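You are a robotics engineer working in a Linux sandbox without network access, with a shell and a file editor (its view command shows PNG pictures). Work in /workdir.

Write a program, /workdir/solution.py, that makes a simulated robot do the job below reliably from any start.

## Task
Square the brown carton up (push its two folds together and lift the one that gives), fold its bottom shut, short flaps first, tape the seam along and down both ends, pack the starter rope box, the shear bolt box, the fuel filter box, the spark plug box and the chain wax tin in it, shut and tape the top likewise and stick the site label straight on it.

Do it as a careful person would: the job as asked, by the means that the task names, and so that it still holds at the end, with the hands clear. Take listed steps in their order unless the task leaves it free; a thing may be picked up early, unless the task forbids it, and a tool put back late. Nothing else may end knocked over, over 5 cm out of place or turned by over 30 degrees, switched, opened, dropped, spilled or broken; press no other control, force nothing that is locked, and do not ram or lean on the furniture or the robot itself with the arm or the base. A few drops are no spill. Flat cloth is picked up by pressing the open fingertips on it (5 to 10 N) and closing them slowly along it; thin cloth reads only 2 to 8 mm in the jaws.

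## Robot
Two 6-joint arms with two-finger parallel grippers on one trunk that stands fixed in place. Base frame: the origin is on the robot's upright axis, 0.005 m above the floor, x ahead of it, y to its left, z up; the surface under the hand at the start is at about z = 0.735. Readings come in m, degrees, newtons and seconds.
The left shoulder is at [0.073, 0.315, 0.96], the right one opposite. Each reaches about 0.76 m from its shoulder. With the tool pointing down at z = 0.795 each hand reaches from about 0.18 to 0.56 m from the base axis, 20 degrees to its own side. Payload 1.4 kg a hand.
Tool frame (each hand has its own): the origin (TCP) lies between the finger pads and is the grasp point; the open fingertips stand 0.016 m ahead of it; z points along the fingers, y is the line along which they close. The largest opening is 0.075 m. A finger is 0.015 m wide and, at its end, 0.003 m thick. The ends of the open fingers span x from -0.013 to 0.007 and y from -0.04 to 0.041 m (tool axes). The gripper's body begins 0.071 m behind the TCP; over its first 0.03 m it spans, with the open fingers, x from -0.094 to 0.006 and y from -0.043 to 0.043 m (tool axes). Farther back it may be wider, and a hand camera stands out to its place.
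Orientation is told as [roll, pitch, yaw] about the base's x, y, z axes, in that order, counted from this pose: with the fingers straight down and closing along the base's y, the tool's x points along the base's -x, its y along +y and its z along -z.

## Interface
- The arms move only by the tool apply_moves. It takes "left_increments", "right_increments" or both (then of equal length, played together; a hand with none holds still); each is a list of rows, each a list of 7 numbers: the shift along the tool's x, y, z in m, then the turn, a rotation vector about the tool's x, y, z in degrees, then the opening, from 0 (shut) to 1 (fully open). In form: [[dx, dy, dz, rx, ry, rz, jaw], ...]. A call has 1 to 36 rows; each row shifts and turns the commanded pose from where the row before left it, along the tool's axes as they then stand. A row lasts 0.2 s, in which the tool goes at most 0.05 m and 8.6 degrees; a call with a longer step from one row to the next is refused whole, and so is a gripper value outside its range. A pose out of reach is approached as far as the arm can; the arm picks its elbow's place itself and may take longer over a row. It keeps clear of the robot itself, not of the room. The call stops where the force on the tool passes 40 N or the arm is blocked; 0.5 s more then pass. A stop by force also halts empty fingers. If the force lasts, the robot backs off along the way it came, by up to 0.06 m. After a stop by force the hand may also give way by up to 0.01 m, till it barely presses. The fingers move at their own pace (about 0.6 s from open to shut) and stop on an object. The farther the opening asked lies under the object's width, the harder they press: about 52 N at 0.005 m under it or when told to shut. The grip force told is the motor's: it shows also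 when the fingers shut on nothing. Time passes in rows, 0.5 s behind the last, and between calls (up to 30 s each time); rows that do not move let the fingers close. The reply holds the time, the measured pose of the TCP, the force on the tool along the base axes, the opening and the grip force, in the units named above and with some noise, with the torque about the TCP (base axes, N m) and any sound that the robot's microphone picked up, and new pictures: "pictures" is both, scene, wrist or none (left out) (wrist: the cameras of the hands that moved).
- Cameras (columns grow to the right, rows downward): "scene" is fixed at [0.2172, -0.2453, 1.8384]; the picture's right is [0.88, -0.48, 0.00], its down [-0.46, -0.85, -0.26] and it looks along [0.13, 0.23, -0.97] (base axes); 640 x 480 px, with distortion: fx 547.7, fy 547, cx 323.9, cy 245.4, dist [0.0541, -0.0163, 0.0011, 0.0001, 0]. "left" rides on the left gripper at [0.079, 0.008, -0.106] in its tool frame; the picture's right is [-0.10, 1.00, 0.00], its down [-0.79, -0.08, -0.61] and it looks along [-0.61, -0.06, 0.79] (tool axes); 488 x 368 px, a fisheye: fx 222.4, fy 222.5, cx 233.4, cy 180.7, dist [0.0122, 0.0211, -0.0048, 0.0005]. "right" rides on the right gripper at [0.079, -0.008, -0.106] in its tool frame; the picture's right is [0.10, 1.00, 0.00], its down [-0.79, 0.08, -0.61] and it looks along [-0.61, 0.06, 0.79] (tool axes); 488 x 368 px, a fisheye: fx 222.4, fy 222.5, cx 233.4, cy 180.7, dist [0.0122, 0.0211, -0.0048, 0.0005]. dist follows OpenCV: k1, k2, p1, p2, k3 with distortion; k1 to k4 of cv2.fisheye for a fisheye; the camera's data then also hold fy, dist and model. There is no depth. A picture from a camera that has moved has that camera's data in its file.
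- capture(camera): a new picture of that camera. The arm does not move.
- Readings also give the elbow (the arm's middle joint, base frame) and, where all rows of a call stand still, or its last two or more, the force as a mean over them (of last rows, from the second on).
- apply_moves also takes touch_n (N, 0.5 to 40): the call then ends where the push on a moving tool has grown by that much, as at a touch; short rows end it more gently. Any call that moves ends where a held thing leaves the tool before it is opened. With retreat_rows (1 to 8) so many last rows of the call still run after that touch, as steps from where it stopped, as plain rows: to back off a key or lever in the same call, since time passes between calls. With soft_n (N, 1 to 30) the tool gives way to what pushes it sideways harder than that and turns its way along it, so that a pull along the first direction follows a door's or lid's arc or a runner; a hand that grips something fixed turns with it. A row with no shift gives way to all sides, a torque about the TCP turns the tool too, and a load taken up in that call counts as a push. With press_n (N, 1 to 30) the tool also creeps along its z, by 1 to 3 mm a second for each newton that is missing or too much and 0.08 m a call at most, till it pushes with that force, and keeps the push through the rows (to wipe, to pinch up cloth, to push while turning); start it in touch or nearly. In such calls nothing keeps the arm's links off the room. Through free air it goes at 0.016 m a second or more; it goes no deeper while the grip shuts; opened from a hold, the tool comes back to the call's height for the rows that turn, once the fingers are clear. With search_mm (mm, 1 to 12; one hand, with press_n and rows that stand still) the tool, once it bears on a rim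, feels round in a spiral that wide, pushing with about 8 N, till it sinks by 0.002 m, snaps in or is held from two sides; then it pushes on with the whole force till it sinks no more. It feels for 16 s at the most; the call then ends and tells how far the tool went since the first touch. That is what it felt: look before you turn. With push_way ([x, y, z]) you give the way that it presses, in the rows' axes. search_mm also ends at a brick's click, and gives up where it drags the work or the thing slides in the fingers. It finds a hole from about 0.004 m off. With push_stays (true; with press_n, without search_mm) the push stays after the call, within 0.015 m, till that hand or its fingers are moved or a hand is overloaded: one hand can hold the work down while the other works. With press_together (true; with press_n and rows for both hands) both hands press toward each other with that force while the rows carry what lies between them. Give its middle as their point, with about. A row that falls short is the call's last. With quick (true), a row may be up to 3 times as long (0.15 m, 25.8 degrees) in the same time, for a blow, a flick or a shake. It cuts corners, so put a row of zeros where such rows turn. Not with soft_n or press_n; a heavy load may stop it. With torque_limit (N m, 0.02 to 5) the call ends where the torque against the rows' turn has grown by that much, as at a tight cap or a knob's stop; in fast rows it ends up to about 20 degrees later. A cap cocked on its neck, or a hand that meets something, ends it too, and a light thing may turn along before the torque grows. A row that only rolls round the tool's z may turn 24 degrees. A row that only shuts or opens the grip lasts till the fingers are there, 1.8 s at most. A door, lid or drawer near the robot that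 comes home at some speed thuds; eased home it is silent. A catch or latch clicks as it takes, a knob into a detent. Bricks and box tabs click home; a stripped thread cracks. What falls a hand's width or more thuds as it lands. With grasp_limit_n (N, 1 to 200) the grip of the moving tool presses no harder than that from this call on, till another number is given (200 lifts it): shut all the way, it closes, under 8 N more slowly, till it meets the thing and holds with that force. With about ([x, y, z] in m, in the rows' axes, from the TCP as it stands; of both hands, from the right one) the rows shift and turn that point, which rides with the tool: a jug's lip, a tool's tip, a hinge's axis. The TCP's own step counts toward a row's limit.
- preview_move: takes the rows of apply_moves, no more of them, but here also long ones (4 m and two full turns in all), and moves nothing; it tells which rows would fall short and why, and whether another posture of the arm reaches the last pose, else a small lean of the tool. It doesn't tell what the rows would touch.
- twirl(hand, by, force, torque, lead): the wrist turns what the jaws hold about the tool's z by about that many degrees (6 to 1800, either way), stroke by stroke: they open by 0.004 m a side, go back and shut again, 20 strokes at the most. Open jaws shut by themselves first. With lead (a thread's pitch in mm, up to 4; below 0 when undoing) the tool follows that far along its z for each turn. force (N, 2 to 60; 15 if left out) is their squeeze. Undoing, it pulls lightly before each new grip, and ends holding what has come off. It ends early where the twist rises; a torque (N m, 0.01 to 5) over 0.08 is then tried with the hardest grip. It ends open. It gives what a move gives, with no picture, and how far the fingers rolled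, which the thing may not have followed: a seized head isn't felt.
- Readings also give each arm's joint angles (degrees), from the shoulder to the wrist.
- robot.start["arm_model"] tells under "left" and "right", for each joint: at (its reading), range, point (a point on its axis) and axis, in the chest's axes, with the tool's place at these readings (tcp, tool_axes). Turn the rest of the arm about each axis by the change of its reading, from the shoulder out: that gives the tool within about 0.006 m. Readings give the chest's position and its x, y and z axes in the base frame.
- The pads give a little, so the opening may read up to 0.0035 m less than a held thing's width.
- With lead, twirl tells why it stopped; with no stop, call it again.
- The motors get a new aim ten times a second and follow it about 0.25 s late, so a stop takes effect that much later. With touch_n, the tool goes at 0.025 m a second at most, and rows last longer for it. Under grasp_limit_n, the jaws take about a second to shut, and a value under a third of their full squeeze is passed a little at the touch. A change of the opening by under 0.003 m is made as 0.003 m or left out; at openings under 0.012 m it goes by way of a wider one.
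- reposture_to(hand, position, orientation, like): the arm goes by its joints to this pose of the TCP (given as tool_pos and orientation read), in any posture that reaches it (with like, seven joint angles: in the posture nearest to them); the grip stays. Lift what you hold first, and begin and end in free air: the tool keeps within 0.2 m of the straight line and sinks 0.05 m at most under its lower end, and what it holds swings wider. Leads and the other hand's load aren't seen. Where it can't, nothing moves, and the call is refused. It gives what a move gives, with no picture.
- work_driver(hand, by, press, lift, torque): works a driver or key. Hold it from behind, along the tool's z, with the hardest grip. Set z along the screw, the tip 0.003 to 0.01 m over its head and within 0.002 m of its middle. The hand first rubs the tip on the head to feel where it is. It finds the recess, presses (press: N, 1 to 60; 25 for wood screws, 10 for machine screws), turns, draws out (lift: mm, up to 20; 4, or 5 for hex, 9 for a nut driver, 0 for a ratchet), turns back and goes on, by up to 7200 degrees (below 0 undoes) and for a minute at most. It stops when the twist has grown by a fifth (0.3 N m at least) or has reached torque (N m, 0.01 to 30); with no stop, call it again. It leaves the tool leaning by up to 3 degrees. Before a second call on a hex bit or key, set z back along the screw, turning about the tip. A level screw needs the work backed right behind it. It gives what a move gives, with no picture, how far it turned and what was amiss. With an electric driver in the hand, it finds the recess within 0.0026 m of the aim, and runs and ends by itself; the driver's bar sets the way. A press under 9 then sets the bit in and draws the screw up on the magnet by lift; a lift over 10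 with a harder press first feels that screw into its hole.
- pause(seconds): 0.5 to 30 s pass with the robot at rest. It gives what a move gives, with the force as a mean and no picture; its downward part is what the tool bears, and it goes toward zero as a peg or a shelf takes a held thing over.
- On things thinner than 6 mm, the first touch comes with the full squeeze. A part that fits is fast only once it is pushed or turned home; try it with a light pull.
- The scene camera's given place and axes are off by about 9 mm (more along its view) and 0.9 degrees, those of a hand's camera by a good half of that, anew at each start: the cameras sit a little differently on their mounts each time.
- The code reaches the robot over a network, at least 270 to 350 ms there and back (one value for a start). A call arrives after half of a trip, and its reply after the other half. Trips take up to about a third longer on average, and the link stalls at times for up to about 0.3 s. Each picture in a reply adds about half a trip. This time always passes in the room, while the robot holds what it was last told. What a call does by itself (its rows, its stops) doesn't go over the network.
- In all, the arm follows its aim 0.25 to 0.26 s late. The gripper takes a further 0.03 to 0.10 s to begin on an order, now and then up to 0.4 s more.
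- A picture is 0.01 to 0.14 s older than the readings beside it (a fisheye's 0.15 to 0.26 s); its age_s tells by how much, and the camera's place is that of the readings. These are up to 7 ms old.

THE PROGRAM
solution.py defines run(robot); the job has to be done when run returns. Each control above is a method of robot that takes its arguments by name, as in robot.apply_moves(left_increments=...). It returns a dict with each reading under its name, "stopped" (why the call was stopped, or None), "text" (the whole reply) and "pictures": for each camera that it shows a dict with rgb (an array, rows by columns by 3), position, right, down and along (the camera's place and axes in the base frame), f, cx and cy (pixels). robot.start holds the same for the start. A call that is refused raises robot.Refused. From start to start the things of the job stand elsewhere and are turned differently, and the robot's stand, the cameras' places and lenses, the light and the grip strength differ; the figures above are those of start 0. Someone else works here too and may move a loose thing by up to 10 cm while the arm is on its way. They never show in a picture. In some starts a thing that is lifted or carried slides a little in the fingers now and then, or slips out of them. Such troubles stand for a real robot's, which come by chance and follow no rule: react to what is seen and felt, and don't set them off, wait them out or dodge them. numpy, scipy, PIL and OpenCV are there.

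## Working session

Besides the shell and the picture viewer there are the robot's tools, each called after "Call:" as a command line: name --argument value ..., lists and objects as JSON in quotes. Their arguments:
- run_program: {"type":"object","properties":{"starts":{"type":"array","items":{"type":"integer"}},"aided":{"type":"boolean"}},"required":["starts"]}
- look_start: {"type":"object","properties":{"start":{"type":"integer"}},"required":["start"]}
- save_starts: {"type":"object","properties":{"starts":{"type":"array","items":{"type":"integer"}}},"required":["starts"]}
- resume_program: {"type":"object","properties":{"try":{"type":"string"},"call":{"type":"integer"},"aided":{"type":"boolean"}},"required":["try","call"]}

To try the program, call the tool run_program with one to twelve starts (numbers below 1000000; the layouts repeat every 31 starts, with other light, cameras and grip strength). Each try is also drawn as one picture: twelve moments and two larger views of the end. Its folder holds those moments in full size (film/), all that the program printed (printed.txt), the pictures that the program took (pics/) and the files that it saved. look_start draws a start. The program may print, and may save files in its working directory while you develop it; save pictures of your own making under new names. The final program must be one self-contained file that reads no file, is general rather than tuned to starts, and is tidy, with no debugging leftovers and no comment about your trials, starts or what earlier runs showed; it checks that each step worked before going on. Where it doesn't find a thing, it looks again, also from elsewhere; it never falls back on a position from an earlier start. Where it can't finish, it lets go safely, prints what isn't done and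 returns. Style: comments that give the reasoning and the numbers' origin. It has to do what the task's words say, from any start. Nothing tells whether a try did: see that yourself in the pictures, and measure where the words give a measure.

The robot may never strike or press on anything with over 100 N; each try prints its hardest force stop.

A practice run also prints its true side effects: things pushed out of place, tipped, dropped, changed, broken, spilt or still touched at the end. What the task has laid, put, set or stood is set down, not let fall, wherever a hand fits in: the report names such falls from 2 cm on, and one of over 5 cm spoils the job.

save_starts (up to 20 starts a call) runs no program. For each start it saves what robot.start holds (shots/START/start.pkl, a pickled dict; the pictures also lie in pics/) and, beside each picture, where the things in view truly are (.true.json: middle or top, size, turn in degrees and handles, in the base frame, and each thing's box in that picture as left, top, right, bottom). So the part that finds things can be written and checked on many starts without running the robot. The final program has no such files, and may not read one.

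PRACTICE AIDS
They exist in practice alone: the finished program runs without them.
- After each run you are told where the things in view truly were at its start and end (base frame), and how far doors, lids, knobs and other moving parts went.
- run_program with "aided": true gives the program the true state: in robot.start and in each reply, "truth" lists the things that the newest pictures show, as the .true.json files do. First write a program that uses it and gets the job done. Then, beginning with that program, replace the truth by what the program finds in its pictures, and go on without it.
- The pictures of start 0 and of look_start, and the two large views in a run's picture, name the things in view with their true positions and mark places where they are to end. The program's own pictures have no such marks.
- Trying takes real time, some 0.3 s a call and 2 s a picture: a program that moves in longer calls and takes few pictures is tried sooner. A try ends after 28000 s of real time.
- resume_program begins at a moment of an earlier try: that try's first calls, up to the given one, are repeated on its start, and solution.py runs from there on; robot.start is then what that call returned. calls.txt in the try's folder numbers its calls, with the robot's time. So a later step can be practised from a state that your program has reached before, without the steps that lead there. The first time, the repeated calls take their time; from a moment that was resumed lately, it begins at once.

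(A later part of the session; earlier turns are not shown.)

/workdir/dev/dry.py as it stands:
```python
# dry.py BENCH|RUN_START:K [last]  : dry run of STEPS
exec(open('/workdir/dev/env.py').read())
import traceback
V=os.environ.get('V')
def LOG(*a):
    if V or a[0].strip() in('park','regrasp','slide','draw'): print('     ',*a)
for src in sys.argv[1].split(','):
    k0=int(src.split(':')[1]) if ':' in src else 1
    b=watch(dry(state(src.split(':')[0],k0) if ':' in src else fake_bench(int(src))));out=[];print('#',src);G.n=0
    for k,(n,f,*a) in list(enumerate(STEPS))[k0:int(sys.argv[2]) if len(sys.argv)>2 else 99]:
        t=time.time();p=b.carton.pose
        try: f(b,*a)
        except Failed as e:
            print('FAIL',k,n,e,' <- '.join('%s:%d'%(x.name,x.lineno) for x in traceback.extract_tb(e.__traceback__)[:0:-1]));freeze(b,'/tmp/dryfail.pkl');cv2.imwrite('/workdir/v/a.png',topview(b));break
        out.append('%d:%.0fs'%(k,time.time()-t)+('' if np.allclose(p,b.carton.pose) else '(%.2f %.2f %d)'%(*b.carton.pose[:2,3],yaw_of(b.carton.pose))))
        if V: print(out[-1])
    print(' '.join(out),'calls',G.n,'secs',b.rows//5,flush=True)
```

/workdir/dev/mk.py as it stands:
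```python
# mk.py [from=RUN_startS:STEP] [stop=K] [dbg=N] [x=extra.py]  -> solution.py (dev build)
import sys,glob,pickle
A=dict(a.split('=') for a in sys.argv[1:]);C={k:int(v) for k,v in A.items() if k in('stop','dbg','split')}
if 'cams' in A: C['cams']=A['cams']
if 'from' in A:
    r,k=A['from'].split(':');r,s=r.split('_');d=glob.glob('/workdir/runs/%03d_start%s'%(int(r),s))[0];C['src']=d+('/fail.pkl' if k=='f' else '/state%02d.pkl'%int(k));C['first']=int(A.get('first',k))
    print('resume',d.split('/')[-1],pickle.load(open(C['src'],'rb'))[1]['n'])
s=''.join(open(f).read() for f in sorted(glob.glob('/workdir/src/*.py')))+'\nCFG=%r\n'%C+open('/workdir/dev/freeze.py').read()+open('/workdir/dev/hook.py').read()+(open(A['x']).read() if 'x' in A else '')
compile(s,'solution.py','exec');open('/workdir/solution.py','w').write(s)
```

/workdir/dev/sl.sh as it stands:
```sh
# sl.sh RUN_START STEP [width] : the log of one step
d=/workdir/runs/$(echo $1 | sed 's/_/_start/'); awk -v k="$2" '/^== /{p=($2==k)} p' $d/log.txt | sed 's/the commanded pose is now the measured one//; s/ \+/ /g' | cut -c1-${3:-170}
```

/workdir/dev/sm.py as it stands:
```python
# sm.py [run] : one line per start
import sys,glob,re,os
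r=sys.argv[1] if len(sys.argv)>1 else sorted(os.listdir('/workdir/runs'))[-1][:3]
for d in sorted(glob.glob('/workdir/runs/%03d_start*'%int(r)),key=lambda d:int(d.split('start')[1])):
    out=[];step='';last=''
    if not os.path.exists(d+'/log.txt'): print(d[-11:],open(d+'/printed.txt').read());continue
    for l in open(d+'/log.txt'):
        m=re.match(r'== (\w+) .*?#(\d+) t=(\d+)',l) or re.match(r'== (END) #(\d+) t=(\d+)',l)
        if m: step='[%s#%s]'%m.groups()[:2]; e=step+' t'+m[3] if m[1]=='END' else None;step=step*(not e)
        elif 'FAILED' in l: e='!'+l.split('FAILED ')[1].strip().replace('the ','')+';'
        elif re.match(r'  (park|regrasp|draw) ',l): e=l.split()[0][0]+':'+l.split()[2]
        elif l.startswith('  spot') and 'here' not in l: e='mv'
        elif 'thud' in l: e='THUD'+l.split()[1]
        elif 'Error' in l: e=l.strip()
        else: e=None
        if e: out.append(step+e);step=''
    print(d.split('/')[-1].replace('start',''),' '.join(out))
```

Call:
resume_program --try "145_start132" --call 274 --aided true

```text
start 132: the program ran to its end; ended at 978 s after 36 calls; force stops 0; side effects: none; picture: runs/146_start132/film.png
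truly, at the start (base frame, m): brown carton middle [0.477, -0.003, 0.736], turned -114.0 degrees; starter rope box middle [0.444, 0.215, 0.746], turned 88.0 degrees; brown carton inside top [0.436, 0.014, 0.813], turned -114.0 degrees; shear bolt box middle [0.32, 0.206, 0.749], turned 39.0 degrees; fuel filter box middle [0.397, 0.314, 0.753], turned -21.0 degrees; spark plug box middle [0.322, 0.073, 0.747], turned -94.0 degrees; chain wax tin middle [0.414, -0.569, 0.752], turned -140.0 degrees; site label middle [0.584, 0.201, 0.809], turned -77.0 degrees; brown carton back bottom flap middle [0.335, -0.105, 0.745], turned to 0.0 degrees (shut 90.0, open 0.0); brown carton right bottom flap middle [0.325, -0.139, 0.739], turned to -0.0 degrees (shut 90.0, open 0.0); brown carton back wall middle [0.417, -0.141, 0.745], turned to 178.0 degrees (shut 90.0, open 0.0); brown carton front bottom flap middle [0.395, 0.032, 0.736], turned to 0.0 degrees (shut 90.0, open 0.0); brown carton back top flap middle [0.498, -0.176, 0.745], turned to 0.0 degrees (shut 90.0, open 0.0); brown carton left bottom flap middle [0.413, 0.063, 0.742], turned to 0.0 degrees (shut 90.0, open 0.0); brown carton left wall middle [0.491, 0.029, 0.742], turned to 2.0 degrees (shut 90.0, open 0.0); red tape gun middle [0.392, -0.367, 0.763], turned -5.0 degrees
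truly, at the end (base frame, m): brown carton middle [0.273, -0.022, 0.787], turned 83.0 degrees; starter rope box middle [0.391, -0.043, 0.752], turned 85.0 degrees; brown carton inside top [0.349, -0.031, 0.742], turned 83.0 degrees; shear bolt box middle [0.391, -0.039, 0.779], turned -98.0 degrees; fuel filter box middle [0.292, -0.047, 0.76], turned -97.0 degrees; spark plug box middle [0.341, -0.044, 0.753], turned -98.0 degrees; chain wax tin middle [0.414, -0.569, 0.752], turned -140.0 degrees; site label middle [0.584, 0.201, 0.809], turned -77.0 degrees; brown carton back top flap middle [0.426, -0.043, 0.875], turned to -1.3 degrees (shut 90.0, open 0.0); brown carton front top flap middle [0.273, -0.022, 0.875], turned to -0.1 degrees (shut 90.0, open 0.0); brown carton right top flap middle [0.362, 0.08, 0.872], turned to -1.3 degrees (shut 90.0, open 0.0); brown carton left top flap middle [0.335, -0.143, 0.872], turned to 0.8 degrees (shut 90.0, open 0.0); brown carton back wall middle [0.425, -0.043, 0.787], turned to 89.1 degrees (shut 90.0, open 0.0); brown carton right wall middle [0.363, 0.079, 0.787], turned to 90.9 degrees (shut 90.0, open 0.0); brown carton left wall middle [0.335, -0.143, 0.787], turned to 90.9 degrees (shut 90.0, open 0.0); brown carton back bottom flap middle [0.387, -0.038, 0.736], turned to 90.4 degrees (shut 90.0, open 0.0)
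truly, parts that move: brown carton back bottom flap turns from 90 (shut) to 0 (open) degrees: 0 at the start, -4.2 to 90.7 on the way, 90.4 at the end; brown carton right bottom flap turns from 90 (shut) to 0 (open) degrees: -0 at the start, -0 to 158.9 on the way, 92.1 at the end; brown carton back wall turns from 90 (shut) to 0 (open) degrees: 178 at the start, 45 to 178 on the way, 89.1 at the end; brown carton front bottom flap turns from 90 (shut) to 0 (open) degrees: 0 at the start, -1.5 to 90.7 on the way, 90.4 at the end; brown carton back top flap turns from 90 (shut) to 0 (open) degrees: 0 at the start, -1.3 to 3.7 on the way, -1.3 at the end; brown carton left bottom flap turns from 90 (shut) to 0 (open) degrees: 0 at the start, 0 to 161.4 on the way, 90.1 at the end; brown carton left wall turns from 90 (shut) to 0 (open) degrees: 2 at the start, 2 to 135 on the way, 90.9 at the end; brown carton left top flap turns from 90 (shut) to 0 (open) degrees: 0 at the start, 0 to 1.3 on the way, 0.8 at the end
```

```bash
cd /workdir && rm -rf /tmp/src_bak22 && cp -r src /tmp/src_bak22 && python3 dev/dry.py 20 | tail -3 && python3 dev/mk.py dbg=0
```

```text
        park fuel filter box
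        slide [-0. -0. -0.]
1:14s(0.38 -0.11 -91) 2:2s(0.38 -0.10 -90) 3:4s 4:5s(0.42 -0.13 -179) 5:1s 6:8s 7:5s(0.42 -0.12 180) 8:6s(0.36 -0.03 -90) 9:3s 10:3s 11:4s 12:7s 13:3s 14:8s(0.44 -0.03 -161) 15:3s 16:1s 17:4s 18:2s 19:0s calls 231 secs 847
```

Call:
run_program --starts '[138,139,140,141,142,143,144,145,146,147,148,149]' --aided true

```text
start 138: the program ran to its end; ended at 1316 s after 375 calls; force stops 0; side effects: none; picture: runs/147_start138/film.png
truly, at the start (base frame, m): brown carton middle [0.451, 0.227, 0.733], turned -67.0 degrees; starter rope box middle [0.409, 0.528, 0.744], turned -15.0 degrees; brown carton inside top [0.41, 0.209, 0.81], turned -67.0 degrees; shear bolt box middle [0.283, 0.592, 0.747], turned -103.0 degrees; fuel filter box middle [0.647, 0.272, 0.751], turned -122.0 degrees; spark plug box middle [0.365, 0.397, 0.745], turned 110.0 degrees; chain wax tin middle [0.546, -0.352, 0.749], turned 127.0 degrees; site label middle [0.54, 0.498, 0.807], turned -67.0 degrees; brown carton back bottom flap middle [0.429, 0.054, 0.743], turned to 0.0 degrees (shut 90.0, open 0.0); brown carton right bottom flap middle [0.446, 0.023, 0.736], turned to -0.0 degrees (shut 90.0, open 0.0); brown carton front bottom flap middle [0.369, 0.192, 0.733], turned to 0.0 degrees (shut 90.0, open 0.0); brown carton left bottom flap middle [0.359, 0.225, 0.74], turned to 0.0 degrees (shut 90.0, open 0.0); brown carton back wall middle [0.51, 0.089, 0.743], turned to 178.0 degrees (shut 90.0, open 0.0); brown carton right wall middle [0.525, 0.057, 0.736], turned to 2.0 degrees (shut 90.0, open 0.0); brown carton left wall middle [0.437, 0.259, 0.74], turned to 2.0 degrees (shut 90.0, open 0.0); brown carton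 back top flap middle [0.592, 0.125, 0.743], turned to 0.0 degrees (shut 90.0, open 0.0)
truly, at the end (base frame, m): brown carton middle [0.422, 0.125, 0.784], turned 27.0 degrees; site label middle [0.426, 0.074, 0.836], turned -61.0 degrees; label feeder middle [0.563, 0.509, 0.769], turned -67.0 degrees
truly, parts that move: brown carton back bottom flap turns from 90 (shut) to 0 (open) degrees: 0 at the start, -6 to 90.6 on the way, 90 at the end; brown carton right bottom flap turns from 90 (shut) to 0 (open) degrees: -0 at the start, -1.3 to 155.9 on the way, 89.7 at the end; brown carton front bottom flap turns from 90 (shut) to 0 (open) degrees: 0 at the start, -1.4 to 90.6 on the way, 90 at the end; brown carton left bottom flap turns from 90 (shut) to 0 (open) degrees: 0 at the start, 0 to 159.7 on the way, 89.7 at the end; brown carton back wall turns from 90 (shut) to 0 (open) degrees: 178 at the start, 45 to 178 on the way, 88.6 at the end; brown carton right wall turns from 90 (shut) to 0 (open) degrees: 2 at the start, 2 to 135 on the way, 91.4 at the end; brown carton left wall turns from 90 (shut) to 0 (open) degrees: 2 at the start, 2 to 135 on the way, 91.4 at the end; brown carton back top flap turns from 90 (shut) to 0 (open) degrees: 0 at the start, -1.5 to 90.5 on the way, 90.4 at the end
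Once more, since the left arm finds no free way.
Once more, since the shear bolt box is not where the hands expect it.

start 139: the program ran to its end; ended at 1171 s after 350 calls; force stops 0; side effects: none; picture: runs/147_start139/film.png
truly, at the start (base frame, m): brown carton middle [0.444, 0.006, 0.74], turned -90.0 degrees; starter rope box middle [0.311, 0.406, 0.75], turned -1.0 degrees; brown carton inside top [0.399, 0.006, 0.816], turned -90.0 degrees; shear bolt box middle [0.491, 0.366, 0.753], turned -61.0 degrees; fuel filter box middle [0.382, 0.215, 0.757], turned -123.0 degrees; spark plug box middle [0.28, 0.161, 0.751], turned -91.0 degrees; chain wax tin middle [0.332, -0.509, 0.755], turned 132.0 degrees; site label middle [0.55, 0.22, 0.813], turned -90.0 degrees; brown carton back bottom flap middle [0.355, -0.144, 0.749], turned to 0.0 degrees (shut 90.0, open 0.0); brown carton front bottom flap middle [0.355, 0.006, 0.74], turned to 0.0 degrees (shut 90.0, open 0.0); brown carton right bottom flap middle [0.358, -0.179, 0.742], turned to -0.0 degrees (shut 90.0, open 0.0); brown carton left bottom flap middle [0.359, 0.041, 0.746], turned to 0.0 degrees (shut 90.0, open 0.0); brown carton back wall middle [0.443, -0.144, 0.749], turned to 178.0 degrees (shut 90.0, open 0.0); brown carton right wall middle [0.443, -0.18, 0.742], turned to 2.0 degrees (shut 90.0, open 0.0); brown carton left wall middle [0.444, 0.041, 0.746], turned to 2.0 degrees (shut 90.0, open 0.0); brown carton back top flap middle [0.532, -0.145, 0.749], turned to 0.0 degrees (shut 90.0, open 0.0)
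truly, at the end (base frame, m): brown carton middle [0.418, 0.027, 0.79], turned 15.0 degrees; site label middle [0.465, -0.011, 0.843], turned -76.0 degrees; red tape gun middle [0.463, -0.364, 0.767], turned 6.0 degrees
truly, parts that move: brown carton back bottom flap turns from 90 (shut) to 0 (open) degrees: 0 at the start, -5.5 to 90.8 on the way, 90 at the end; brown carton front bottom flap turns from 90 (shut) to 0 (open) degrees: 0 at the start, -1.5 to 90.8 on the way, 90 at the end; brown carton right bottom flap turns from 90 (shut) to 0 (open) degrees: -0 at the start, -0 to 158.5 on the way, 91.3 at the end; brown carton left bottom flap turns from 90 (shut) to 0 (open) degrees: 0 at the start, 0 to 159.5 on the way, 89.7 at the end; brown carton back wall turns from 90 (shut) to 0 (open) degrees: 178 at the start, 45 to 178 on the way, 90.2 at the end; brown carton right wall turns from 90 (shut) to 0 (open) degrees: 2 at the start, 2 to 135 on the way, 89.8 at the end; brown carton left wall turns from 90 (shut) to 0 (open) degrees: 2 at the start, 2 to 135 on the way, 89.8 at the end; brown carton back top flap turns from 90 (shut) to 0 (open) degrees: 0 at the start, -1 to 90.8 on the way, 90.7 at the end
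Once more, since the grasp missed the chain wax tin.
Once more, since the chain wax tin is not where the hands expect it.

start 140: the program ran to its end; ended at 1181 s after 362 calls; force stops 0; side effects: none; picture: runs/147_start140/film.png
truly, at the start (base frame, m): brown carton middle [0.497, 0.008, 0.736], turned -94.0 degrees; starter rope box middle [0.668, 0.324, 0.746], turned 161.0 degrees; brown carton inside top [0.453, 0.011, 0.812], turned -94.0 degrees; shear bolt box middle [0.466, 0.366, 0.749], turned 62.0 degrees; fuel filter box middle [0.513, 0.233, 0.753], turned 7.0 degrees; spark plug box middle [0.43, 0.241, 0.747], turned -104.0 degrees; chain wax tin middle [0.47, -0.524, 0.751], turned 138.0 degrees; site label middle [0.653, 0.2, 0.809], turned -113.0 degrees; brown carton back bottom flap middle [0.399, -0.135, 0.745], turned to 0.0 degrees (shut 90.0, open 0.0); brown carton front bottom flap middle [0.408, 0.014, 0.736], turned to 0.0 degrees (shut 90.0, open 0.0); brown carton left bottom flap middle [0.415, 0.049, 0.742], turned to 0.0 degrees (shut 90.0, open 0.0); brown carton back wall middle [0.487, -0.141, 0.745], turned to 178.0 degrees (shut 90.0, open 0.0); brown carton left wall middle [0.499, 0.043, 0.742], turned to 2.0 degrees (shut 90.0, open 0.0); brown carton back top flap middle [0.576, -0.147, 0.745], turned to 0.0 degrees (shut 90.0, open 0.0); brown carton front top flap middle [0.586, 0.003, 0.736], turned to 0.0 degrees (shut 90.0, open 0.0); brown carton left top flap middle [0.584, 0.038, 0.742], turned to 0.0 degrees (shut 90.0, open 0.0)
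truly, at the end (base frame, m): brown carton middle [0.478, 0.006, 0.786], turned 9.0 degrees; site label middle [0.486, -0.042, 0.839], turned -82.0 degrees; red tape gun middle [0.505, -0.357, 0.763], turned 3.0 degrees
truly, parts that move: brown carton back bottom flap turns from 90 (shut) to 0 (open) degrees: 0 at the start, -4.2 to 90.6 on the way, 90 at the end; brown carton front bottom flap turns from 90 (shut) to 0 (open) degrees: 0 at the start, -1.5 to 90.6 on the way, 90 at the end; brown carton left bottom flap turns from 90 (shut) to 0 (open) degrees: 0 at the start, 0 to 161.5 on the way, 89.7 at the end; brown carton back wall turns from 90 (shut) to 0 (open) degrees: 178 at the start, 45 to 178 on the way, 88.5 at the end; brown carton left wall turns from 90 (shut) to 0 (open) degrees: 2 at the start, 2 to 135 on the way, 91.5 at the end; brown carton back top flap turns from 90 (shut) to 0 (open) degrees: 0 at the start, -0.9 to 90.5 on the way, 90.4 at the end; brown carton front top flap turns from 90 (shut) to 0 (open) degrees: 0 at the start, -0.6 to 90.6 on the way, 90.6 at the end; brown carton left top flap turns from 90 (shut) to 0 (open) degrees: 0 at the start, -0.1 to 157.3 on the way, 93.6 at the end
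Once more, since a move ended early (stopped in row 10 (right hand): the held thing left the tool; the commanded pose is now the measured one).

start 141: the program ran to its end; ended at 1209 s after 350 calls; force stops 0; side effects: none; picture: runs/147_start141/film.png
truly, at the start (base frame, m): brown carton middle [0.386, 0.044, 0.746], turned -58.0 degrees; starter rope box middle [0.351, 0.402, 0.756], turned 107.0 degrees; brown carton inside top [0.348, 0.02, 0.823], turned -58.0 degrees; shear bolt box middle [0.248, 0.402, 0.759], turned 173.0 degrees; fuel filter box middle [0.374, 0.268, 0.763], turned -139.0 degrees; spark plug box middle [0.559, 0.404, 0.757], turned 85.0 degrees; chain wax tin middle [0.591, -0.493, 0.762], turned -145.0 degrees; site label middle [0.516, 0.252, 0.819], turned -85.0 degrees; brown carton left bottom flap middle [0.295, 0.028, 0.752], turned to 0.0 degrees (shut 90.0, open 0.0); brown carton front bottom flap middle [0.311, -0.003, 0.746], turned to 0.0 degrees (shut 90.0, open 0.0); label feeder middle [0.541, 0.254, 0.782], turned -85.0 degrees; brown carton back bottom flap middle [0.391, -0.13, 0.755], turned to 0.0 degrees (shut 90.0, open 0.0); brown carton left wall middle [0.367, 0.074, 0.752], turned to 2.0 degrees (shut 90.0, open 0.0); brown carton left top flap middle [0.439, 0.119, 0.752], turned to 0.0 degrees (shut 90.0, open 0.0); brown carton right bottom flap middle [0.413, -0.157, 0.749], turned to -0.0 degrees (shut 90.0, open 0.0); brown carton back wall middle [0.466, -0.082, 0.755], turned to 178.0 degrees (shut 90.0, open 0.0)
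truly, at the end (base frame, m): brown carton middle [0.456, -0.147, 0.797], turned -166.0 degrees; site label middle [0.473, -0.062, 0.849], turned -77.0 degrees
truly, parts that move: brown carton left bottom flap turns from 90 (shut) to 0 (open) degrees: 0 at the start, 0 to 161.5 on the way, 93 at the end; brown carton front bottom flap turns from 90 (shut) to 0 (open) degrees: 0 at the start, -1.5 to 90.6 on the way, 90 at the end; brown carton back bottom flap turns from 90 (shut) to 0 (open) degrees: 0 at the start, -10.9 to 90.6 on the way, 90 at the end; brown carton left wall turns from 90 (shut) to 0 (open) degrees: 2 at the start, 2 to 135 on the way, 91.5 at the end; brown carton left top flap turns from 90 (shut) to 0 (open) degrees: 0 at the start, 0 to 159.9 on the way, 95.7 at the end; brown carton right bottom flap turns from 90 (shut) to 0 (open) degrees: -0 at the start, -1 to 158.1 on the way, 89.7 at the end; brown carton back wall turns from 90 (shut) to 0 (open) degrees: 178 at the start, 45 to 178 on the way, 88.5 at the end; brown carton right wall turns from 90 (shut) to 0 (open) degrees: 2 at the start, 2 to 135 on the way, 91.5 at the end

start 142: the program ran to its end; ended at 1212 s after 362 calls; force stops 0; side effects: none; picture: runs/147_start142/film.png
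truly, at the start (base frame, m): brown carton middle [0.49, -0.012, 0.74], turned -85.0 degrees; starter rope box middle [0.561, 0.432, 0.75], turned -79.0 degrees; brown carton inside top [0.445, -0.016, 0.816], turned -85.0 degrees; shear bolt box middle [0.567, 0.287, 0.753], turned -4.0 degrees; fuel filter box middle [0.536, 0.176, 0.757], turned -33.0 degrees; spark plug box middle [0.43, 0.26, 0.751], turned -112.0 degrees; chain wax tin middle [0.37, -0.476, 0.755], turned -65.0 degrees; site label middle [0.687, 0.193, 0.813], turned -103.0 degrees; brown carton left bottom flap middle [0.402, 0.016, 0.746], turned to 0.0 degrees (shut 90.0, open 0.0); brown carton left wall middle [0.487, 0.023, 0.746], turned to 2.0 degrees (shut 90.0, open 0.0); brown carton front bottom flap middle [0.401, -0.02, 0.74], turned to 0.0 degrees (shut 90.0, open 0.0); red tape gun middle [0.574, -0.351, 0.767], turned -6.0 degrees; brown carton left top flap middle [0.572, 0.03, 0.746], turned to 0.0 degrees (shut 90.0, open 0.0); brown carton right bottom flap middle [0.421, -0.204, 0.742], turned to -0.0 degrees (shut 90.0, open 0.0); brown carton back bottom flap middle [0.414, -0.169, 0.749], turned to 0.0 degrees (shut 90.0, open 0.0); brown carton back wall middle [0.502, -0.161, 0.749], turned to 178.0 degrees (shut 90.0, open 0.0)
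truly, at the end (base frame, m): brown carton middle [0.46, 0.006, 0.79], turned 8.0 degrees; site label middle [0.466, -0.04, 0.843], turned -82.0 degrees; red tape gun middle [0.572, -0.35, 0.767], turned -6.0 degrees
truly, parts that move: brown carton left bottom flap turns from 90 (shut) to 0 (open) degrees: 0 at the start, 0 to 160.5 on the way, 89.7 at the end; brown carton left wall turns from 90 (shut) to 0 (open) degrees: 2 at the start, 2 to 135 on the way, 92.1 at the end; brown carton front bottom flap turns from 90 (shut) to 0 (open) degrees: 0 at the start, -1.5 to 90.5 on the way, 90 at the end; brown carton left top flap turns from 90 (shut) to 0 (open) degrees: 0 at the start, 0 to 157.8 on the way, 94 at the end; brown carton right bottom flap turns from 90 (shut) to 0 (open) degrees: -0 at the start, -0 to 161.9 on the way, 89.7 at the end; brown carton back bottom flap turns from 90 (shut) to 0 (open) degrees: 0 at the start, -6.1 to 90.5 on the way, 90 at the end; brown carton back wall turns from 90 (shut) to 0 (open) degrees: 178 at the start, 45 to 178 on the way, 87.9 at the end; brown carton back top flap turns from 90 (shut) to 0 (open) degrees: 0 at the start, -0.6 to 90.5 on the way, 90.3 at the end
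Once more, since a move ended early (stopped in row 6 (right hand): the held thing left the tool; the commanded pose is now the measured one).

start 143: the program ran to its end; ended at 1115 s after 331 calls; force stops 1, the hardest at 40 N; side effects: none; picture: runs/147_start143/film.png
truly, at the start (base frame, m): brown carton middle [0.451, -0.023, 0.751], turned -77.0 degrees; starter rope box middle [0.335, 0.308, 0.761], turned -179.0 degrees; brown carton inside top [0.407, -0.034, 0.828], turned -77.0 degrees; shear bolt box middle [0.319, 0.231, 0.764], turned -178.0 degrees; fuel filter box middle [0.379, 0.147, 0.768], turned 32.0 degrees; spark plug box middle [0.408, 0.471, 0.762], turned -130.0 degrees; chain wax tin middle [0.397, -0.584, 0.767], turned -109.0 degrees; site label middle [0.523, 0.267, 0.825], turned -91.0 degrees; red tape gun middle [0.454, -0.376, 0.778], turned -6.0 degrees; brown carton back bottom flap middle [0.399, -0.19, 0.76], turned to 0.0 degrees (shut 90.0, open 0.0); brown carton back wall middle [0.485, -0.169, 0.76], turned to 178.0 degrees (shut 90.0, open 0.0); label feeder middle [0.549, 0.266, 0.787], turned -91.0 degrees; brown carton front bottom flap middle [0.364, -0.044, 0.751], turned to 0.0 degrees (shut 90.0, open 0.0)
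truly, at the end (base frame, m): brown carton middle [0.424, 0.029, 0.802], turned 14.0 degrees; site label middle [0.471, -0.004, 0.854], turned -76.0 degrees; red tape gun middle [0.452, -0.378, 0.778], turned -4.0 degrees
truly, parts that move: brown carton back bottom flap turns from 90 (shut) to 0 (open) degrees: 0 at the start, -7.4 to 90.6 on the way, 90 at the end; brown carton back wall turns from 90 (shut) to 0 (open) degrees: 178 at the start, 45 to 178 on the way, 88.6 at the end; brown carton front bottom flap turns from 90 (shut) to 0 (open) degrees: 0 at the start, -1.5 to 90.5 on the way, 90 at the end; brown carton back top flap turns from 90 (shut) to 0 (open) degrees: 0 at the start, -1.2 to 90.6 on the way, 90.5 at the end; brown carton left wall turns from 90 (shut) to 0 (open) degrees: 2 at the start, 2 to 135 on the way, 91.4 at the end; brown carton left bottom flap turns from 90 (shut) to 0 (open) degrees: 0 at the start, 0 to 162.9 on the way, 89.7 at the end; brown carton right bottom flap turns from 90 (shut) to 0 (open) degrees: -0 at the start, -0 to 156 on the way, 89.7 at the end; brown carton right wall turns from 90 (shut) to 0 (open) degrees: 2 at the start, 2 to 135 on the way, 91.4 at the end

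start 144: the program ran to its end; ended at 1141 s after 330 calls; force stops 0; side effects: none; picture: runs/147_start144/film.png
truly, at the start (base frame, m): brown carton middle [0.407, -0.016, 0.743], turned -91.0 degrees; starter rope box middle [0.445, 0.27, 0.753], turned 92.0 degrees; brown carton inside top [0.363, -0.015, 0.819], turned -91.0 degrees; shear bolt box middle [0.314, 0.344, 0.756], turned -160.0 degrees; fuel filter box middle [0.381, 0.162, 0.76], turned -12.0 degrees; spark plug box middle [0.392, 0.389, 0.754], turned 100.0 degrees; chain wax tin middle [0.289, -0.526, 0.758], turned -5.0 degrees; site label middle [0.517, 0.196, 0.816], turned -91.0 degrees; brown carton back bottom flap middle [0.315, -0.164, 0.752], turned to 0.0 degrees (shut 90.0, open 0.0); brown carton front bottom flap middle [0.319, -0.014, 0.743], turned to 0.0 degrees (shut 90.0, open 0.0); brown carton back wall middle [0.404, -0.166, 0.752], turned to 178.0 degrees (shut 90.0, open 0.0); brown carton right bottom flap middle [0.318, -0.199, 0.745], turned to -0.0 degrees (shut 90.0, open 0.0); brown carton left bottom flap middle [0.323, 0.021, 0.749], turned to 0.0 degrees (shut 90.0, open 0.0); brown carton right wall middle [0.403, -0.202, 0.745], turned to 2.0 degrees (shut 90.0, open 0.0); brown carton left wall middle [0.408, 0.019, 0.749], turned to 2.0 degrees (shut 90.0, open 0.0); brown carton back top flap middle [0.493, -0.168, 0.752], turned to 0.0 degrees (shut 90.0, open 0.0)
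truly, at the end (base frame, m): brown carton middle [0.408, 0.056, 0.793], turned 21.0 degrees; site label middle [0.46, 0.026, 0.846], turned -70.0 degrees; red tape gun middle [0.421, -0.383, 0.77], turned 5.0 degrees
truly, parts that move: brown carton back bottom flap turns from 90 (shut) to 0 (open) degrees: 0 at the start, -7.2 to 90.6 on the way, 90 at the end; brown carton front bottom flap turns from 90 (shut) to 0 (open) degrees: 0 at the start, -1.5 to 90.8 on the way, 90 at the end; brown carton back wall turns from 90 (shut) to 0 (open) degrees: 178 at the start, 45 to 178 on the way, 89.3 at the end; brown carton right bottom flap turns from 90 (shut) to 0 (open) degrees: -0 at the start, -0 to 157 on the way, 90.4 at the end; brown carton left bottom flap turns from 90 (shut) to 0 (open) degrees: 0 at the start, 0 to 159.8 on the way, 89.7 at the end; brown carton right wall turns from 90 (shut) to 0 (open) degrees: 2 at the start, 2 to 135 on the way, 90.7 at the end; brown carton left wall turns from 90 (shut) to 0 (open) degrees: 2 at the start, 2 to 135 on the way, 90.7 at the end; brown carton back top flap turns from 90 (shut) to 0 (open) degrees: 0 at the start, -1.3 to 90.5 on the way, 90.4 at the end

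start 145: the program ran to its end; ended at 1162 s after 338 calls; force stops 0; side effects: none; picture: runs/147_start145/film.png
truly, at the start (base frame, m): starter rope box middle [0.269, 0.406, 0.756], turned 83.0 degrees; brown carton inside top [0.369, 0.097, 0.822], turned -87.0 degrees; shear bolt box middle [0.507, 0.437, 0.759], turned -169.0 degrees; fuel filter box middle [0.357, 0.497, 0.763], turned -39.0 degrees; spark plug box middle [0.328, 0.258, 0.757], turned 148.0 degrees; chain wax tin middle [0.352, -0.437, 0.761], turned 63.0 degrees; site label middle [0.508, 0.319, 0.819], turned -87.0 degrees; brown carton back bottom flap middle [0.333, -0.055, 0.754], turned to 0.0 degrees (shut 90.0, open 0.0); brown carton front bottom flap middle [0.325, 0.095, 0.745], turned to 0.0 degrees (shut 90.0, open 0.0); brown carton back wall middle [0.422, -0.051, 0.754], turned to 178.0 degrees (shut 90.0, open 0.0); brown carton left bottom flap middle [0.327, 0.13, 0.752], turned to 0.0 degrees (shut 90.0, open 0.0); brown carton left wall middle [0.412, 0.134, 0.752], turned to 2.0 degrees (shut 90.0, open 0.0); brown carton back top flap middle [0.51, -0.046, 0.754], turned to 0.0 degrees (shut 90.0, open 0.0); brown carton front top flap middle [0.503, 0.104, 0.745], turned to 0.0 degrees (shut 90.0, open 0.0); brown carton left top flap middle [0.497, 0.139, 0.752], turned to 0.0 degrees (shut 90.0, open 0.0); label feeder middle [0.534, 0.321, 0.781], turned -87.0 degrees
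truly, at the end (base frame, m): brown carton middle [0.423, 0.025, 0.796], turned 20.0 degrees; site label middle [0.454, -0.014, 0.848], turned -70.0 degrees; label feeder middle [0.533, 0.321, 0.781], turned -87.0 degrees
truly, parts that move: brown carton back bottom flap turns from 90 (shut) to 0 (open) degrees: 0 at the start, -8.3 to 90.7 on the way, 90 at the end; brown carton front bottom flap turns from 90 (shut) to 0 (open) degrees: 0 at the start, -1.5 to 90.7 on the way, 90 at the end; brown carton back wall turns from 90 (shut) to 0 (open) degrees: 178 at the start, 45 to 178 on the way, 89.5 at the end; brown carton left bottom flap turns from 90 (shut) to 0 (open) degrees: 0 at the start, 0 to 160.4 on the way, 89.7 at the end; brown carton left wall turns from 90 (shut) to 0 (open) degrees: 2 at the start, 2 to 135 on the way, 90.5 at the end; brown carton back top flap turns from 90 (shut) to 0 (open) degrees: 0 at the start, -0.9 to 90.7 on the way, 90.6 at the end; brown carton front top flap turns from 90 (shut) to 0 (open) degrees: 0 at the start, -0.1 to 90.8 on the way, 90.7 at the end; brown carton left top flap turns from 90 (shut) to 0 (open) degrees: 0 at the start, -1.5 to 158.6 on the way, 95.5 at the end
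Once more, since a move ended early (stopped in row 5 (left hand): the held thing left the tool; the commanded pose is now the measured one).

start 146: the program ran to its end; ended at 1207 s after 339 calls; force stops 0; side effects: none; picture: runs/147_start146/film.png
truly, at the start (base frame, m): brown carton middle [0.404, 0.123, 0.735], turned -80.0 degrees; starter rope box middle [0.397, 0.52, 0.745], turned 33.0 degrees; brown carton inside top [0.36, 0.115, 0.812], turned -80.0 degrees; shear bolt box middle [0.255, 0.499, 0.748], turned 77.0 degrees; fuel filter box middle [0.373, 0.346, 0.752], turned -56.0 degrees; spark plug box middle [0.239, 0.3, 0.746], turned 38.0 degrees; chain wax tin middle [0.385, -0.442, 0.751], turned 67.0 degrees; site label middle [0.47, 0.353, 0.808], turned -80.0 degrees; brown carton back bottom flap middle [0.343, -0.04, 0.744], turned to 0.0 degrees (shut 90.0, open 0.0); brown carton front bottom flap middle [0.317, 0.107, 0.735], turned to 0.0 degrees (shut 90.0, open 0.0); brown carton right bottom flap middle [0.353, -0.074, 0.737], turned to -0.0 degrees (shut 90.0, open 0.0); brown carton left bottom flap middle [0.314, 0.143, 0.741], turned to 0.0 degrees (shut 90.0, open 0.0); brown carton back wall middle [0.43, -0.025, 0.744], turned to 178.0 degrees (shut 90.0, open 0.0); brown carton right wall middle [0.437, -0.059, 0.737], turned to 2.0 degrees (shut 90.0, open 0.0); brown carton left wall middle [0.398, 0.157, 0.741], turned to 2.0 degrees (shut 90.0, open 0.0); brown carton back top flap middle [0.518, -0.009, 0.744], turned to 0.0 degrees (shut 90.0, open 0.0)
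truly, at the end (base frame, m): brown carton middle [0.397, 0.072, 0.786], turned 10.0 degrees; site label middle [0.439, 0.033, 0.838], turned -81.0 degrees; label feeder middle [0.495, 0.358, 0.771], turned -80.0 degrees
truly, parts that move: brown carton back bottom flap turns from 90 (shut) to 0 (open) degrees: 0 at the start, -7.1 to 90.6 on the way, 90 at the end; brown carton front bottom flap turns from 90 (shut) to 0 (open) degrees: 0 at the start, -1.5 to 90.6 on the way, 90 at the end; brown carton right bottom flap turns from 90 (shut) to 0 (open) degrees: -0 at the start, -0 to 161.9 on the way, 89.7 at the end; brown carton left bottom flap turns from 90 (shut) to 0 (open) degrees: 0 at the start, 0 to 162.5 on the way, 89.7 at the end; brown carton back wall turns from 90 (shut) to 0 (open) degrees: 178 at the start, 45 to 178 on the way, 88.5 at the end; brown carton right wall turns from 90 (shut) to 0 (open) degrees: 2 at the start, 2 to 135 on the way, 91.5 at the end; brown carton left wall turns from 90 (shut) to 0 (open) degrees: 2 at the start, 2 to 135 on the way, 91.5 at the end; brown carton back top flap turns from 90 (shut) to 0 (open) degrees: 0 at the start, -0.6 to 90.7 on the way, 90.5 at the end

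start 147: the program ran to its end; ended at 1169 s after 343 calls; force stops 0; side effects: none; picture: runs/147_start147/film.png
truly, at the start (base frame, m): starter rope box middle [0.429, 0.503, 0.744], turned -89.0 degrees; brown carton inside top [0.44, 0.127, 0.81], turned -73.0 degrees; shear bolt box middle [0.327, 0.407, 0.747], turned -21.0 degrees; fuel filter box middle [0.315, 0.534, 0.751], turned 159.0 degrees; spark plug box middle [0.45, 0.334, 0.745], turned 94.0 degrees; chain wax tin middle [0.453, -0.39, 0.749], turned 28.0 degrees; site label middle [0.569, 0.394, 0.807], turned -75.0 degrees; brown carton front bottom flap middle [0.398, 0.114, 0.733], turned to 0.0 degrees (shut 90.0, open 0.0); brown carton back bottom flap middle [0.441, -0.029, 0.743], turned to 0.0 degrees (shut 90.0, open 0.0); brown carton left bottom flap middle [0.392, 0.149, 0.74], turned to 0.0 degrees (shut 90.0, open 0.0); brown carton right bottom flap middle [0.455, -0.062, 0.736], turned to -0.0 degrees (shut 90.0, open 0.0); brown carton back wall middle [0.526, -0.004, 0.743], turned to 178.0 degrees (shut 90.0, open 0.0); brown carton left wall middle [0.473, 0.173, 0.74], turned to 2.0 degrees (shut 90.0, open 0.0); brown carton right wall middle [0.536, -0.038, 0.736], turned to 2.0 degrees (shut 90.0, open 0.0); label feeder middle [0.594, 0.4, 0.769], turned -75.0 degrees; brown carton left top flap middle [0.555, 0.198, 0.74], turned to 0.0 degrees (shut 90.0, open 0.0)
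truly, at the end (base frame, m): brown carton middle [0.421, 0.054, 0.784], turned 20.0 degrees; site label middle [0.468, 0.021, 0.837], turned -71.0 degrees; label feeder middle [0.594, 0.4, 0.769], turned -75.0 degrees
truly, parts that move: brown carton front bottom flap turns from 90 (shut) to 0 (open) degrees: 0 at the start, -1.5 to 90.5 on the way, 90 at the end; brown carton back bottom flap turns from 90 (shut) to 0 (open) degrees: 0 at the start, -8.8 to 90.5 on the way, 90 at the end; brown carton left bottom flap turns from 90 (shut) to 0 (open) degrees: 0 at the start, 0 to 157.5 on the way, 89.7 at the end; brown carton right bottom flap turns from 90 (shut) to 0 (open) degrees: -0 at the start, -0.1 to 160.7 on the way, 90.7 at the end; brown carton back wall turns from 90 (shut) to 0 (open) degrees: 178 at the start, 45 to 178 on the way, 88.2 at the end; brown carton left wall turns from 90 (shut) to 0 (open) degrees: 2 at the start, 2 to 135 on the way, 91.8 at the end; brown carton right wall turns from 90 (shut) to 0 (open) degrees: 2 at the start, 2 to 135 on the way, 91.8 at the end; brown carton left top flap turns from 90 (shut) to 0 (open) degrees: 0 at the start, -0.1 to 160.3 on the way, 94.9 at the end

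start 148: the program ran to its end; ended at 1356 s after 408 calls; force stops 0; side effects: none; picture: runs/147_start148/film.png
truly, at the start (base frame, m): starter rope box middle [0.526, 0.468, 0.754], turned 4.0 degrees; brown carton inside top [0.492, 0.072, 0.821], turned -80.0 degrees; shear bolt box middle [0.417, 0.456, 0.757], turned -79.0 degrees; fuel filter box middle [0.527, 0.23, 0.761], turned 7.0 degrees; spark plug box middle [0.387, 0.22, 0.755], turned -153.0 degrees; chain wax tin middle [0.555, -0.491, 0.76], turned 137.0 degrees; site label middle [0.601, 0.31, 0.817], turned -80.0 degrees; brown carton back bottom flap middle [0.474, -0.083, 0.753], turned to 0.0 degrees (shut 90.0, open 0.0); brown carton front bottom flap middle [0.448, 0.064, 0.744], turned to 0.0 degrees (shut 90.0, open 0.0); brown carton right bottom flap middle [0.484, -0.117, 0.746], turned to -0.0 degrees (shut 90.0, open 0.0); brown carton left bottom flap middle [0.446, 0.099, 0.75], turned to 0.0 degrees (shut 90.0, open 0.0); brown carton back wall middle [0.562, -0.068, 0.753], turned to 178.0 degrees (shut 90.0, open 0.0); brown carton right wall middle [0.568, -0.103, 0.746], turned to 2.0 degrees (shut 90.0, open 0.0); brown carton left wall middle [0.529, 0.114, 0.75], turned to 2.0 degrees (shut 90.0, open 0.0); brown carton back top flap middle [0.649, -0.052, 0.753], turned to 0.0 degrees (shut 90.0, open 0.0)
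truly, at the end (base frame, m): brown carton middle [0.468, 0.027, 0.795], turned 13.0 degrees; site label middle [0.475, -0.02, 0.847], turned -77.0 degrees
truly, parts that move: brown carton back bottom flap turns from 90 (shut) to 0 (open) degrees: 0 at the start, -5.2 to 90.7 on the way, 90 at the end; brown carton front bottom flap turns from 90 (shut) to 0 (open) degrees: 0 at the start, -1.4 to 90.8 on the way, 90 at the end; brown carton right bottom flap turns from 90 (shut) to 0 (open) degrees: -0 at the start, -0.3 to 156.7 on the way, 89.7 at the end; brown carton left bottom flap turns from 90 (shut) to 0 (open) degrees: 0 at the start, -0.1 to 160.9 on the way, 89.7 at the end; brown carton back wall turns from 90 (shut) to 0 (open) degrees: 178 at the start, 45 to 178 on the way, 89.7 at the end; brown carton right wall turns from 90 (shut) to 0 (open) degrees: 2 at the start, 2 to 135 on the way, 90.3 at the end; brown carton left wall turns from 90 (shut) to 0 (open) degrees: 2 at the start, 2 to 135 on the way, 90.3 at the end; brown carton back top flap turns from 90 (shut) to 0 (open) degrees: 0 at the start, -0.2 to 90.8 on the way, 90.6 at the end
Once more, since the tape has not run from end to end in one piece.
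The shear bolt box was last held over the carton, and is not to be seen outside it.
Once more, since a move ended early (stopped in row 21 (left hand): the held thing left the tool; the commanded pose is now the measured one).
Once more, since the chain wax tin is not where the hands expect it.

start 149: the program ran to its end; ended at 1104 s after 324 calls; force stops 0; side effects: none; picture: runs/147_start149/film.png
truly, at the start (base frame, m): brown carton middle [0.511, 0.018, 0.747], turned -93.0 degrees; starter rope box middle [0.446, 0.268, 0.757], turned 147.0 degrees; brown carton inside top [0.466, 0.02, 0.823], turned -93.0 degrees; shear bolt box middle [0.385, 0.442, 0.76], turned -2.0 degrees; fuel filter box middle [0.579, 0.41, 0.764], turned 22.0 degrees; spark plug box middle [0.352, 0.252, 0.758], turned 113.0 degrees; chain wax tin middle [0.388, -0.487, 0.762], turned -16.0 degrees; site label middle [0.603, 0.276, 0.82], turned -94.0 degrees; red tape gun middle [0.506, -0.342, 0.774], turned 7.0 degrees; brown carton right bottom flap middle [0.417, -0.163, 0.749], turned to -0.0 degrees (shut 90.0, open 0.0); brown carton back bottom flap middle [0.415, -0.128, 0.756], turned to 0.0 degrees (shut 90.0, open 0.0); brown carton back wall middle [0.503, -0.132, 0.756], turned to 178.0 degrees (shut 90.0, open 0.0)
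truly, at the end (base frame, m): brown carton middle [0.413, 0.052, 0.797], turned 26.0 degrees; site label middle [0.466, 0.026, 0.85], turned -65.0 degrees; red tape gun middle [0.502, -0.341, 0.774], turned 7.0 degrees
truly, parts that move: brown carton right bottom flap turns from 90 (shut) to 0 (open) degrees: -0 at the start, -0 to 162.4 on the way, 92.2 at the end; brown carton back bottom flap turns from 90 (shut) to 0 (open) degrees: 0 at the start, -6.3 to 90.5 on the way, 90 at the end; brown carton back wall turns from 90 (shut) to 0 (open) degrees: 178 at the start, 45 to 178 on the way, 88.5 at the end; brown carton left bottom flap turns from 90 (shut) to 0 (open) degrees: 0 at the start, 0 to 160.7 on the way, 89.7 at the end; brown carton back top flap turns from 90 (shut) to 0 (open) degrees: 0 at the start, -0.9 to 90.6 on the way, 90.4 at the end; brown carton left wall turns from 90 (shut) to 0 (open) degrees: 2 at the start, 2 to 135 on the way, 91.5 at the end; brown carton front bottom flap turns from 90 (shut) to 0 (open) degrees: 0 at the start, -1.5 to 90.7 on the way, 90 at the end; brown carton right wall turns from 90 (shut) to 0 (open) degrees: 2 at the start, 2 to 135 on the way, 91.5 at the end
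```

```bash
cd /workdir && python3 dev/sm.py 147; sh dev/sl.sh 147_148 9 170 | head -20; grep -a -B4 "no free way" runs/147_start138/log.txt | cut -c1-150; grep -a -B3 -A3 "40 N\|passed" runs/147_start143/log.txt | cut -c1-220 | head; ls runs/147_start138/film | tail -4
```

```text
147_138 [1#18]p:plug p:gun [2#50]!#51 left arm finds no free way; [4#84]mv p:gun [8#161]mv [9#182]!#184 shear bolt box is not where hands expect it; [10#199]mv r:filter [12#246]mv [14#288]mv [END#375] t1316
147_139 [1#18]p:filter p:plug [4#85]mv [8#153]mv [12#213]!#219 grasp missed chain wax tin; !#227 chain wax tin is not where hands expect it; [14#263]mv [END#350] t1171
147_140 [1#18]p:filter p:gun [4#81]mv [8#148]mv [10#182]mv [12#219]mv [14#261]mv [15#283]!#292 a move ended early (stopped in row 10 (right hand): held thing left tool; commanded pose is now measured one); [END#362] t1181
147_141 [1#18]p:filter p:gun p:gun [4#99]mv [8#167]mv [14#263]mv [END#350] t1209
147_142 [1#18]p:gun !#26 a move ended early (stopped in row 6 (right hand): held thing left tool; commanded pose is now measured one); [4#82]mv [8#150]mv [10#185]mv p:filter [12#233]mv [14#275]mv [END#362] t1212
147_143 [1#18]p:filter p:gun !#49 a move ended early (stopped in row 3 (right hand): force on tool passed its limit at 40 N (readings are from after stop); commanded pose is now measured one); [4#83]mv [8#150]mv [14#244]mv [END#331] t1115
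147_144 [1#18]p:filter [4#74]mv [8#142]mv [14#242]mv [END#330] t1140
147_145 [1#18]p:plug [4#79]mv [8#146]mv !#162 a move ended early (stopped in row 5 (left hand): held thing left tool; commanded pose is now measured one); [14#251]mv [END#338] t1162
147_146 [1#18]p:gun [4#74]mv [8#142]mv [10#176]r:filter [14#247]mv [17#300]mv [END#339] t1207
147_147 [1#18]p:plug p:gun [3#60]mv [4#89]mv [8#156]mv [14#254]mv [END#343] t1169
147_148 [1#18]p:filter p:plug [4#85]mv [5#107]!#133 tape has not run from end to end in one piece; [8#175]mv [9#196]!#211 a move ended early (stopped in row 21 (left hand): held thing left tool; commanded pose is now measured one); !#237 shear bolt box is nowhere to be seen; [10#237]mv [12#275]mv !#285 chain wax tin is not where hands expect it; [14#321]mv [END#408] t1356
147_149 [1#18]p:gun [4#74]mv [8#142]mv [14#236]mv [END#324] t1103
== 9 pack the shear bolt box #196 t=670 cpu=83
 spot [0.458 0.027] -91 0.008 here
 fit #199 shear bolt box [0.407 0.455] [101] m1.00 329 d[-1 0 0] 
 take shear bolt box |l e[-1 -1 -2] 0d F[1 0 2] g47
 fit #207 carton [0.457 0.027] [-91 89 1 1 2 5] m0.85 696 d[0 0 0] fbf=90 lw=90 brown=[0.387, 0.028] 89
 gauge #208 shear bolt box [3.065 7.96 2.962] 0.9509 228.2 False
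 !! #209 {'stopped': 'stopped in row 21 (left hand): the held thing left the tool; '} |l e[ 38 4 -172] 19d F[ 0 -1 1] g28 |r e[-2 2 -1] 0d F[1 1 1] g39
 FAILED #211 a move ended early (stopped in row 21 (left hand): the held thing left the tool; )
 fit #215 shear bolt box NO [0.498 0.03 ] [-90] m0.00 0 d[0 0 0] 
 fit #215 shear bolt box NO [0. 0.] [0] m0.00 0 d[-498 -30 90] 
 fit #219 shear bolt box NO [0.498 0.03 ] [-90] m0.00 0 d[0 0 0] 
 fit #219 shear bolt box NO [0. 0.] [0] m0.00 0 d[-498 -30 90] 
 fit #221 shear bolt box NO [0.498 0.03 ] [-90] m0.00 0 d[0 0 0] 
 fit #221 shear bolt box NO [0. 0.] [0] m0.00 0 d[-498 -30 90] 
 fit #237 shear bolt box NO [0.498 0.03 ] [-90] m0.00 0 d[0 0 0] 
 fit #237 shear bolt box NO [0. 0.] [0] m0.00 0 d[-498 -30 90] 
 FAILED #237 the shear bolt box is nowhere to be seen
gave True 17 |l e[-3 -2 -2] 1d F[-2  8 10] g0 |r e[-23  39  10] 9d F[  5 -10   9] g71
  fit #50 carton  [0.481 0.143] [-68  85  -1   0   3   3] m0.80 859 d[ 0  0 -1] lw=87 brown=[0.487, 0.148] -67
== 2 stand it on end #50 t=152 cpu=25
  tip [0.42 0.1 ] -72 ['left'] 0.015
  FAILED #51 the left arm finds no free way
  fit #38 tape gun  [ 0.67  -0.398] [-9] m0.76 446 d[4 1 1] 
  fit #40 carton  [ 0.462 -0.095] [-77   1   2   0   0   2] m0.98 943 d[2 2 0]  brown=[0.451, -0.023] -77
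gave True 14 |l e[-2 -2 -3] 1d F[-4 10 11] g0 |r e[-16  12  -7] 4d F[  4 -11   4] g49
  !! #47 {'stopped': 'stopped in row 3 (right hand): the force on the tool passed its limit at 40 N (the readings are from after the stop); the commanded pose is now the measured one'} |l e[ 0 -1 -1] 0d F[-2  2  3] g0 |r
  FAILED #49 a move ended early (stopped in row 3 (right hand): the force on the tool passed its limit at 40 N (the readings are from after the stop); the commanded pose is now the measured one)
  fit #52 carton  [ 0.456 -0.114] [-79  84   2   0   1   2] m0.97 615 d[-8 -1 -2] lw=87 brown=[0.462, -0.107] -79
== 2 stand it on end #52 t=156 cpu=27
  tip [ 0.4   -0.125] -90 ['right'] 0.015
08_787s.png
09_1032s.png
10_1146s.png
11_1316s.png
```

```bash
cd /workdir && ls dev | tr '\n' ' '; cat dev/ends.py | head -30; ls runs/147_start138/film; python3 -c "
import cv2;print(cv2.imread('/workdir/runs/147_start138/film.png').shape, cv2.imread('/workdir/runs/147_start138/film/11_1316s.png').shape)"
```

```text
b.sh ba.py benches cal cam.py cs.py dall.sh dips.py dry.py e1.py e10.py e11.py e12.py e13.py e14.py e15.py e16.py e17.py e18.py e19.py e2.py e20.py e21.py e22.py e23.py e24.py e25.py e3.py e4.py e5.py e6.py e7.py e8.py e9.py ends.py env.py freeze.py gg.py gg2.py hook.py kfit.py last.sh lay.py lg.sh lib0.py lib1.py lp.sh ls.sh mk.py mkbench.py mont.py ov.py ovl.py pk.py pr.py pv.py s_peek.py sl.sh sm.py sub.py top.py tp.py tr.py ts.py vw.py x_a.py x_b.py x_ends.py x_grip.py x_gun.py x_mu.py x_pic.py x_poke.py x_probe.py x_roll.py x_self.py x_sq.py x_sq2.py x_survey.py x_tip.py x_tip2.py # ends.py '13[37]' : both end walls, rectified from views taken while packing -> v/a.png
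import sys;exec(open('/workdir/dev/env.py').read())
import re
ims=[];lab=[]
for d in sorted(glob.glob('/workdir/runs/%s_start*'%sys.argv[1])):
    run='%d_%s'%(int(d[14:17]),d.split('start')[1]);L=open(d+'/log.txt').read()
    if '== 9' not in L: continue
    S=L[L.index('== 5'):L.index('== 6')];S=S[S.rindex(' shut ('):];rips=''.join(re.findall(r'\w (\d) (?:False|True) \|r',S))[:-2]
    best={}
    for m in re.finditer(r'fit #(\d+) carton  \[(.*?)\] \[ *(-?\d+)',L[L.index('== 8'):].split('== 14')[0]):
        b,V=load_views(run,int(m.group(1)),state='state05');P=placed(*map(float,m.group(2).split()),0,float(m.group(3)))
        for v in V:
            e=(inv(P)@v.pose)[:3,3];s=np.sign(e[0]);w=e-[s*.114,0,.04]
            px=v.project(apply(P,np.stack([np.full((100,140),s*.114),*np.meshgrid(np.linspace(-.07,.07,140)*s,np.linspace(.095,-.005,100))],-1)))
            sc=w[0]*s/norm(w)**2*sample(unhidden(v),px[30:,30:110]).mean()**4
            if sc>best.get(s,(0,))[0]: best[s]=sc,sample(v.rgb,px)[...,::-1]
    ims.append(np.hstack([best.get(s,(0,np.zeros((100,140,3),np.uint8)))[1] for s in (-1,1)]));lab.append(run[4:]+' '+rips+'=%d'%sum(map(int,rips)))
mont(ims,5,1,'/workdir/v/a.png',lab)
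00_0s.png
01_37s.png
02_74s.png
03_123s.png
04_217s.png
05_319s.png
06_407s.png
07_569s.png
08_787s.png
09_1032s.png
10_1146s.png
11_1316s.png
(1000, 1280, 3) (400, 640, 3)
```

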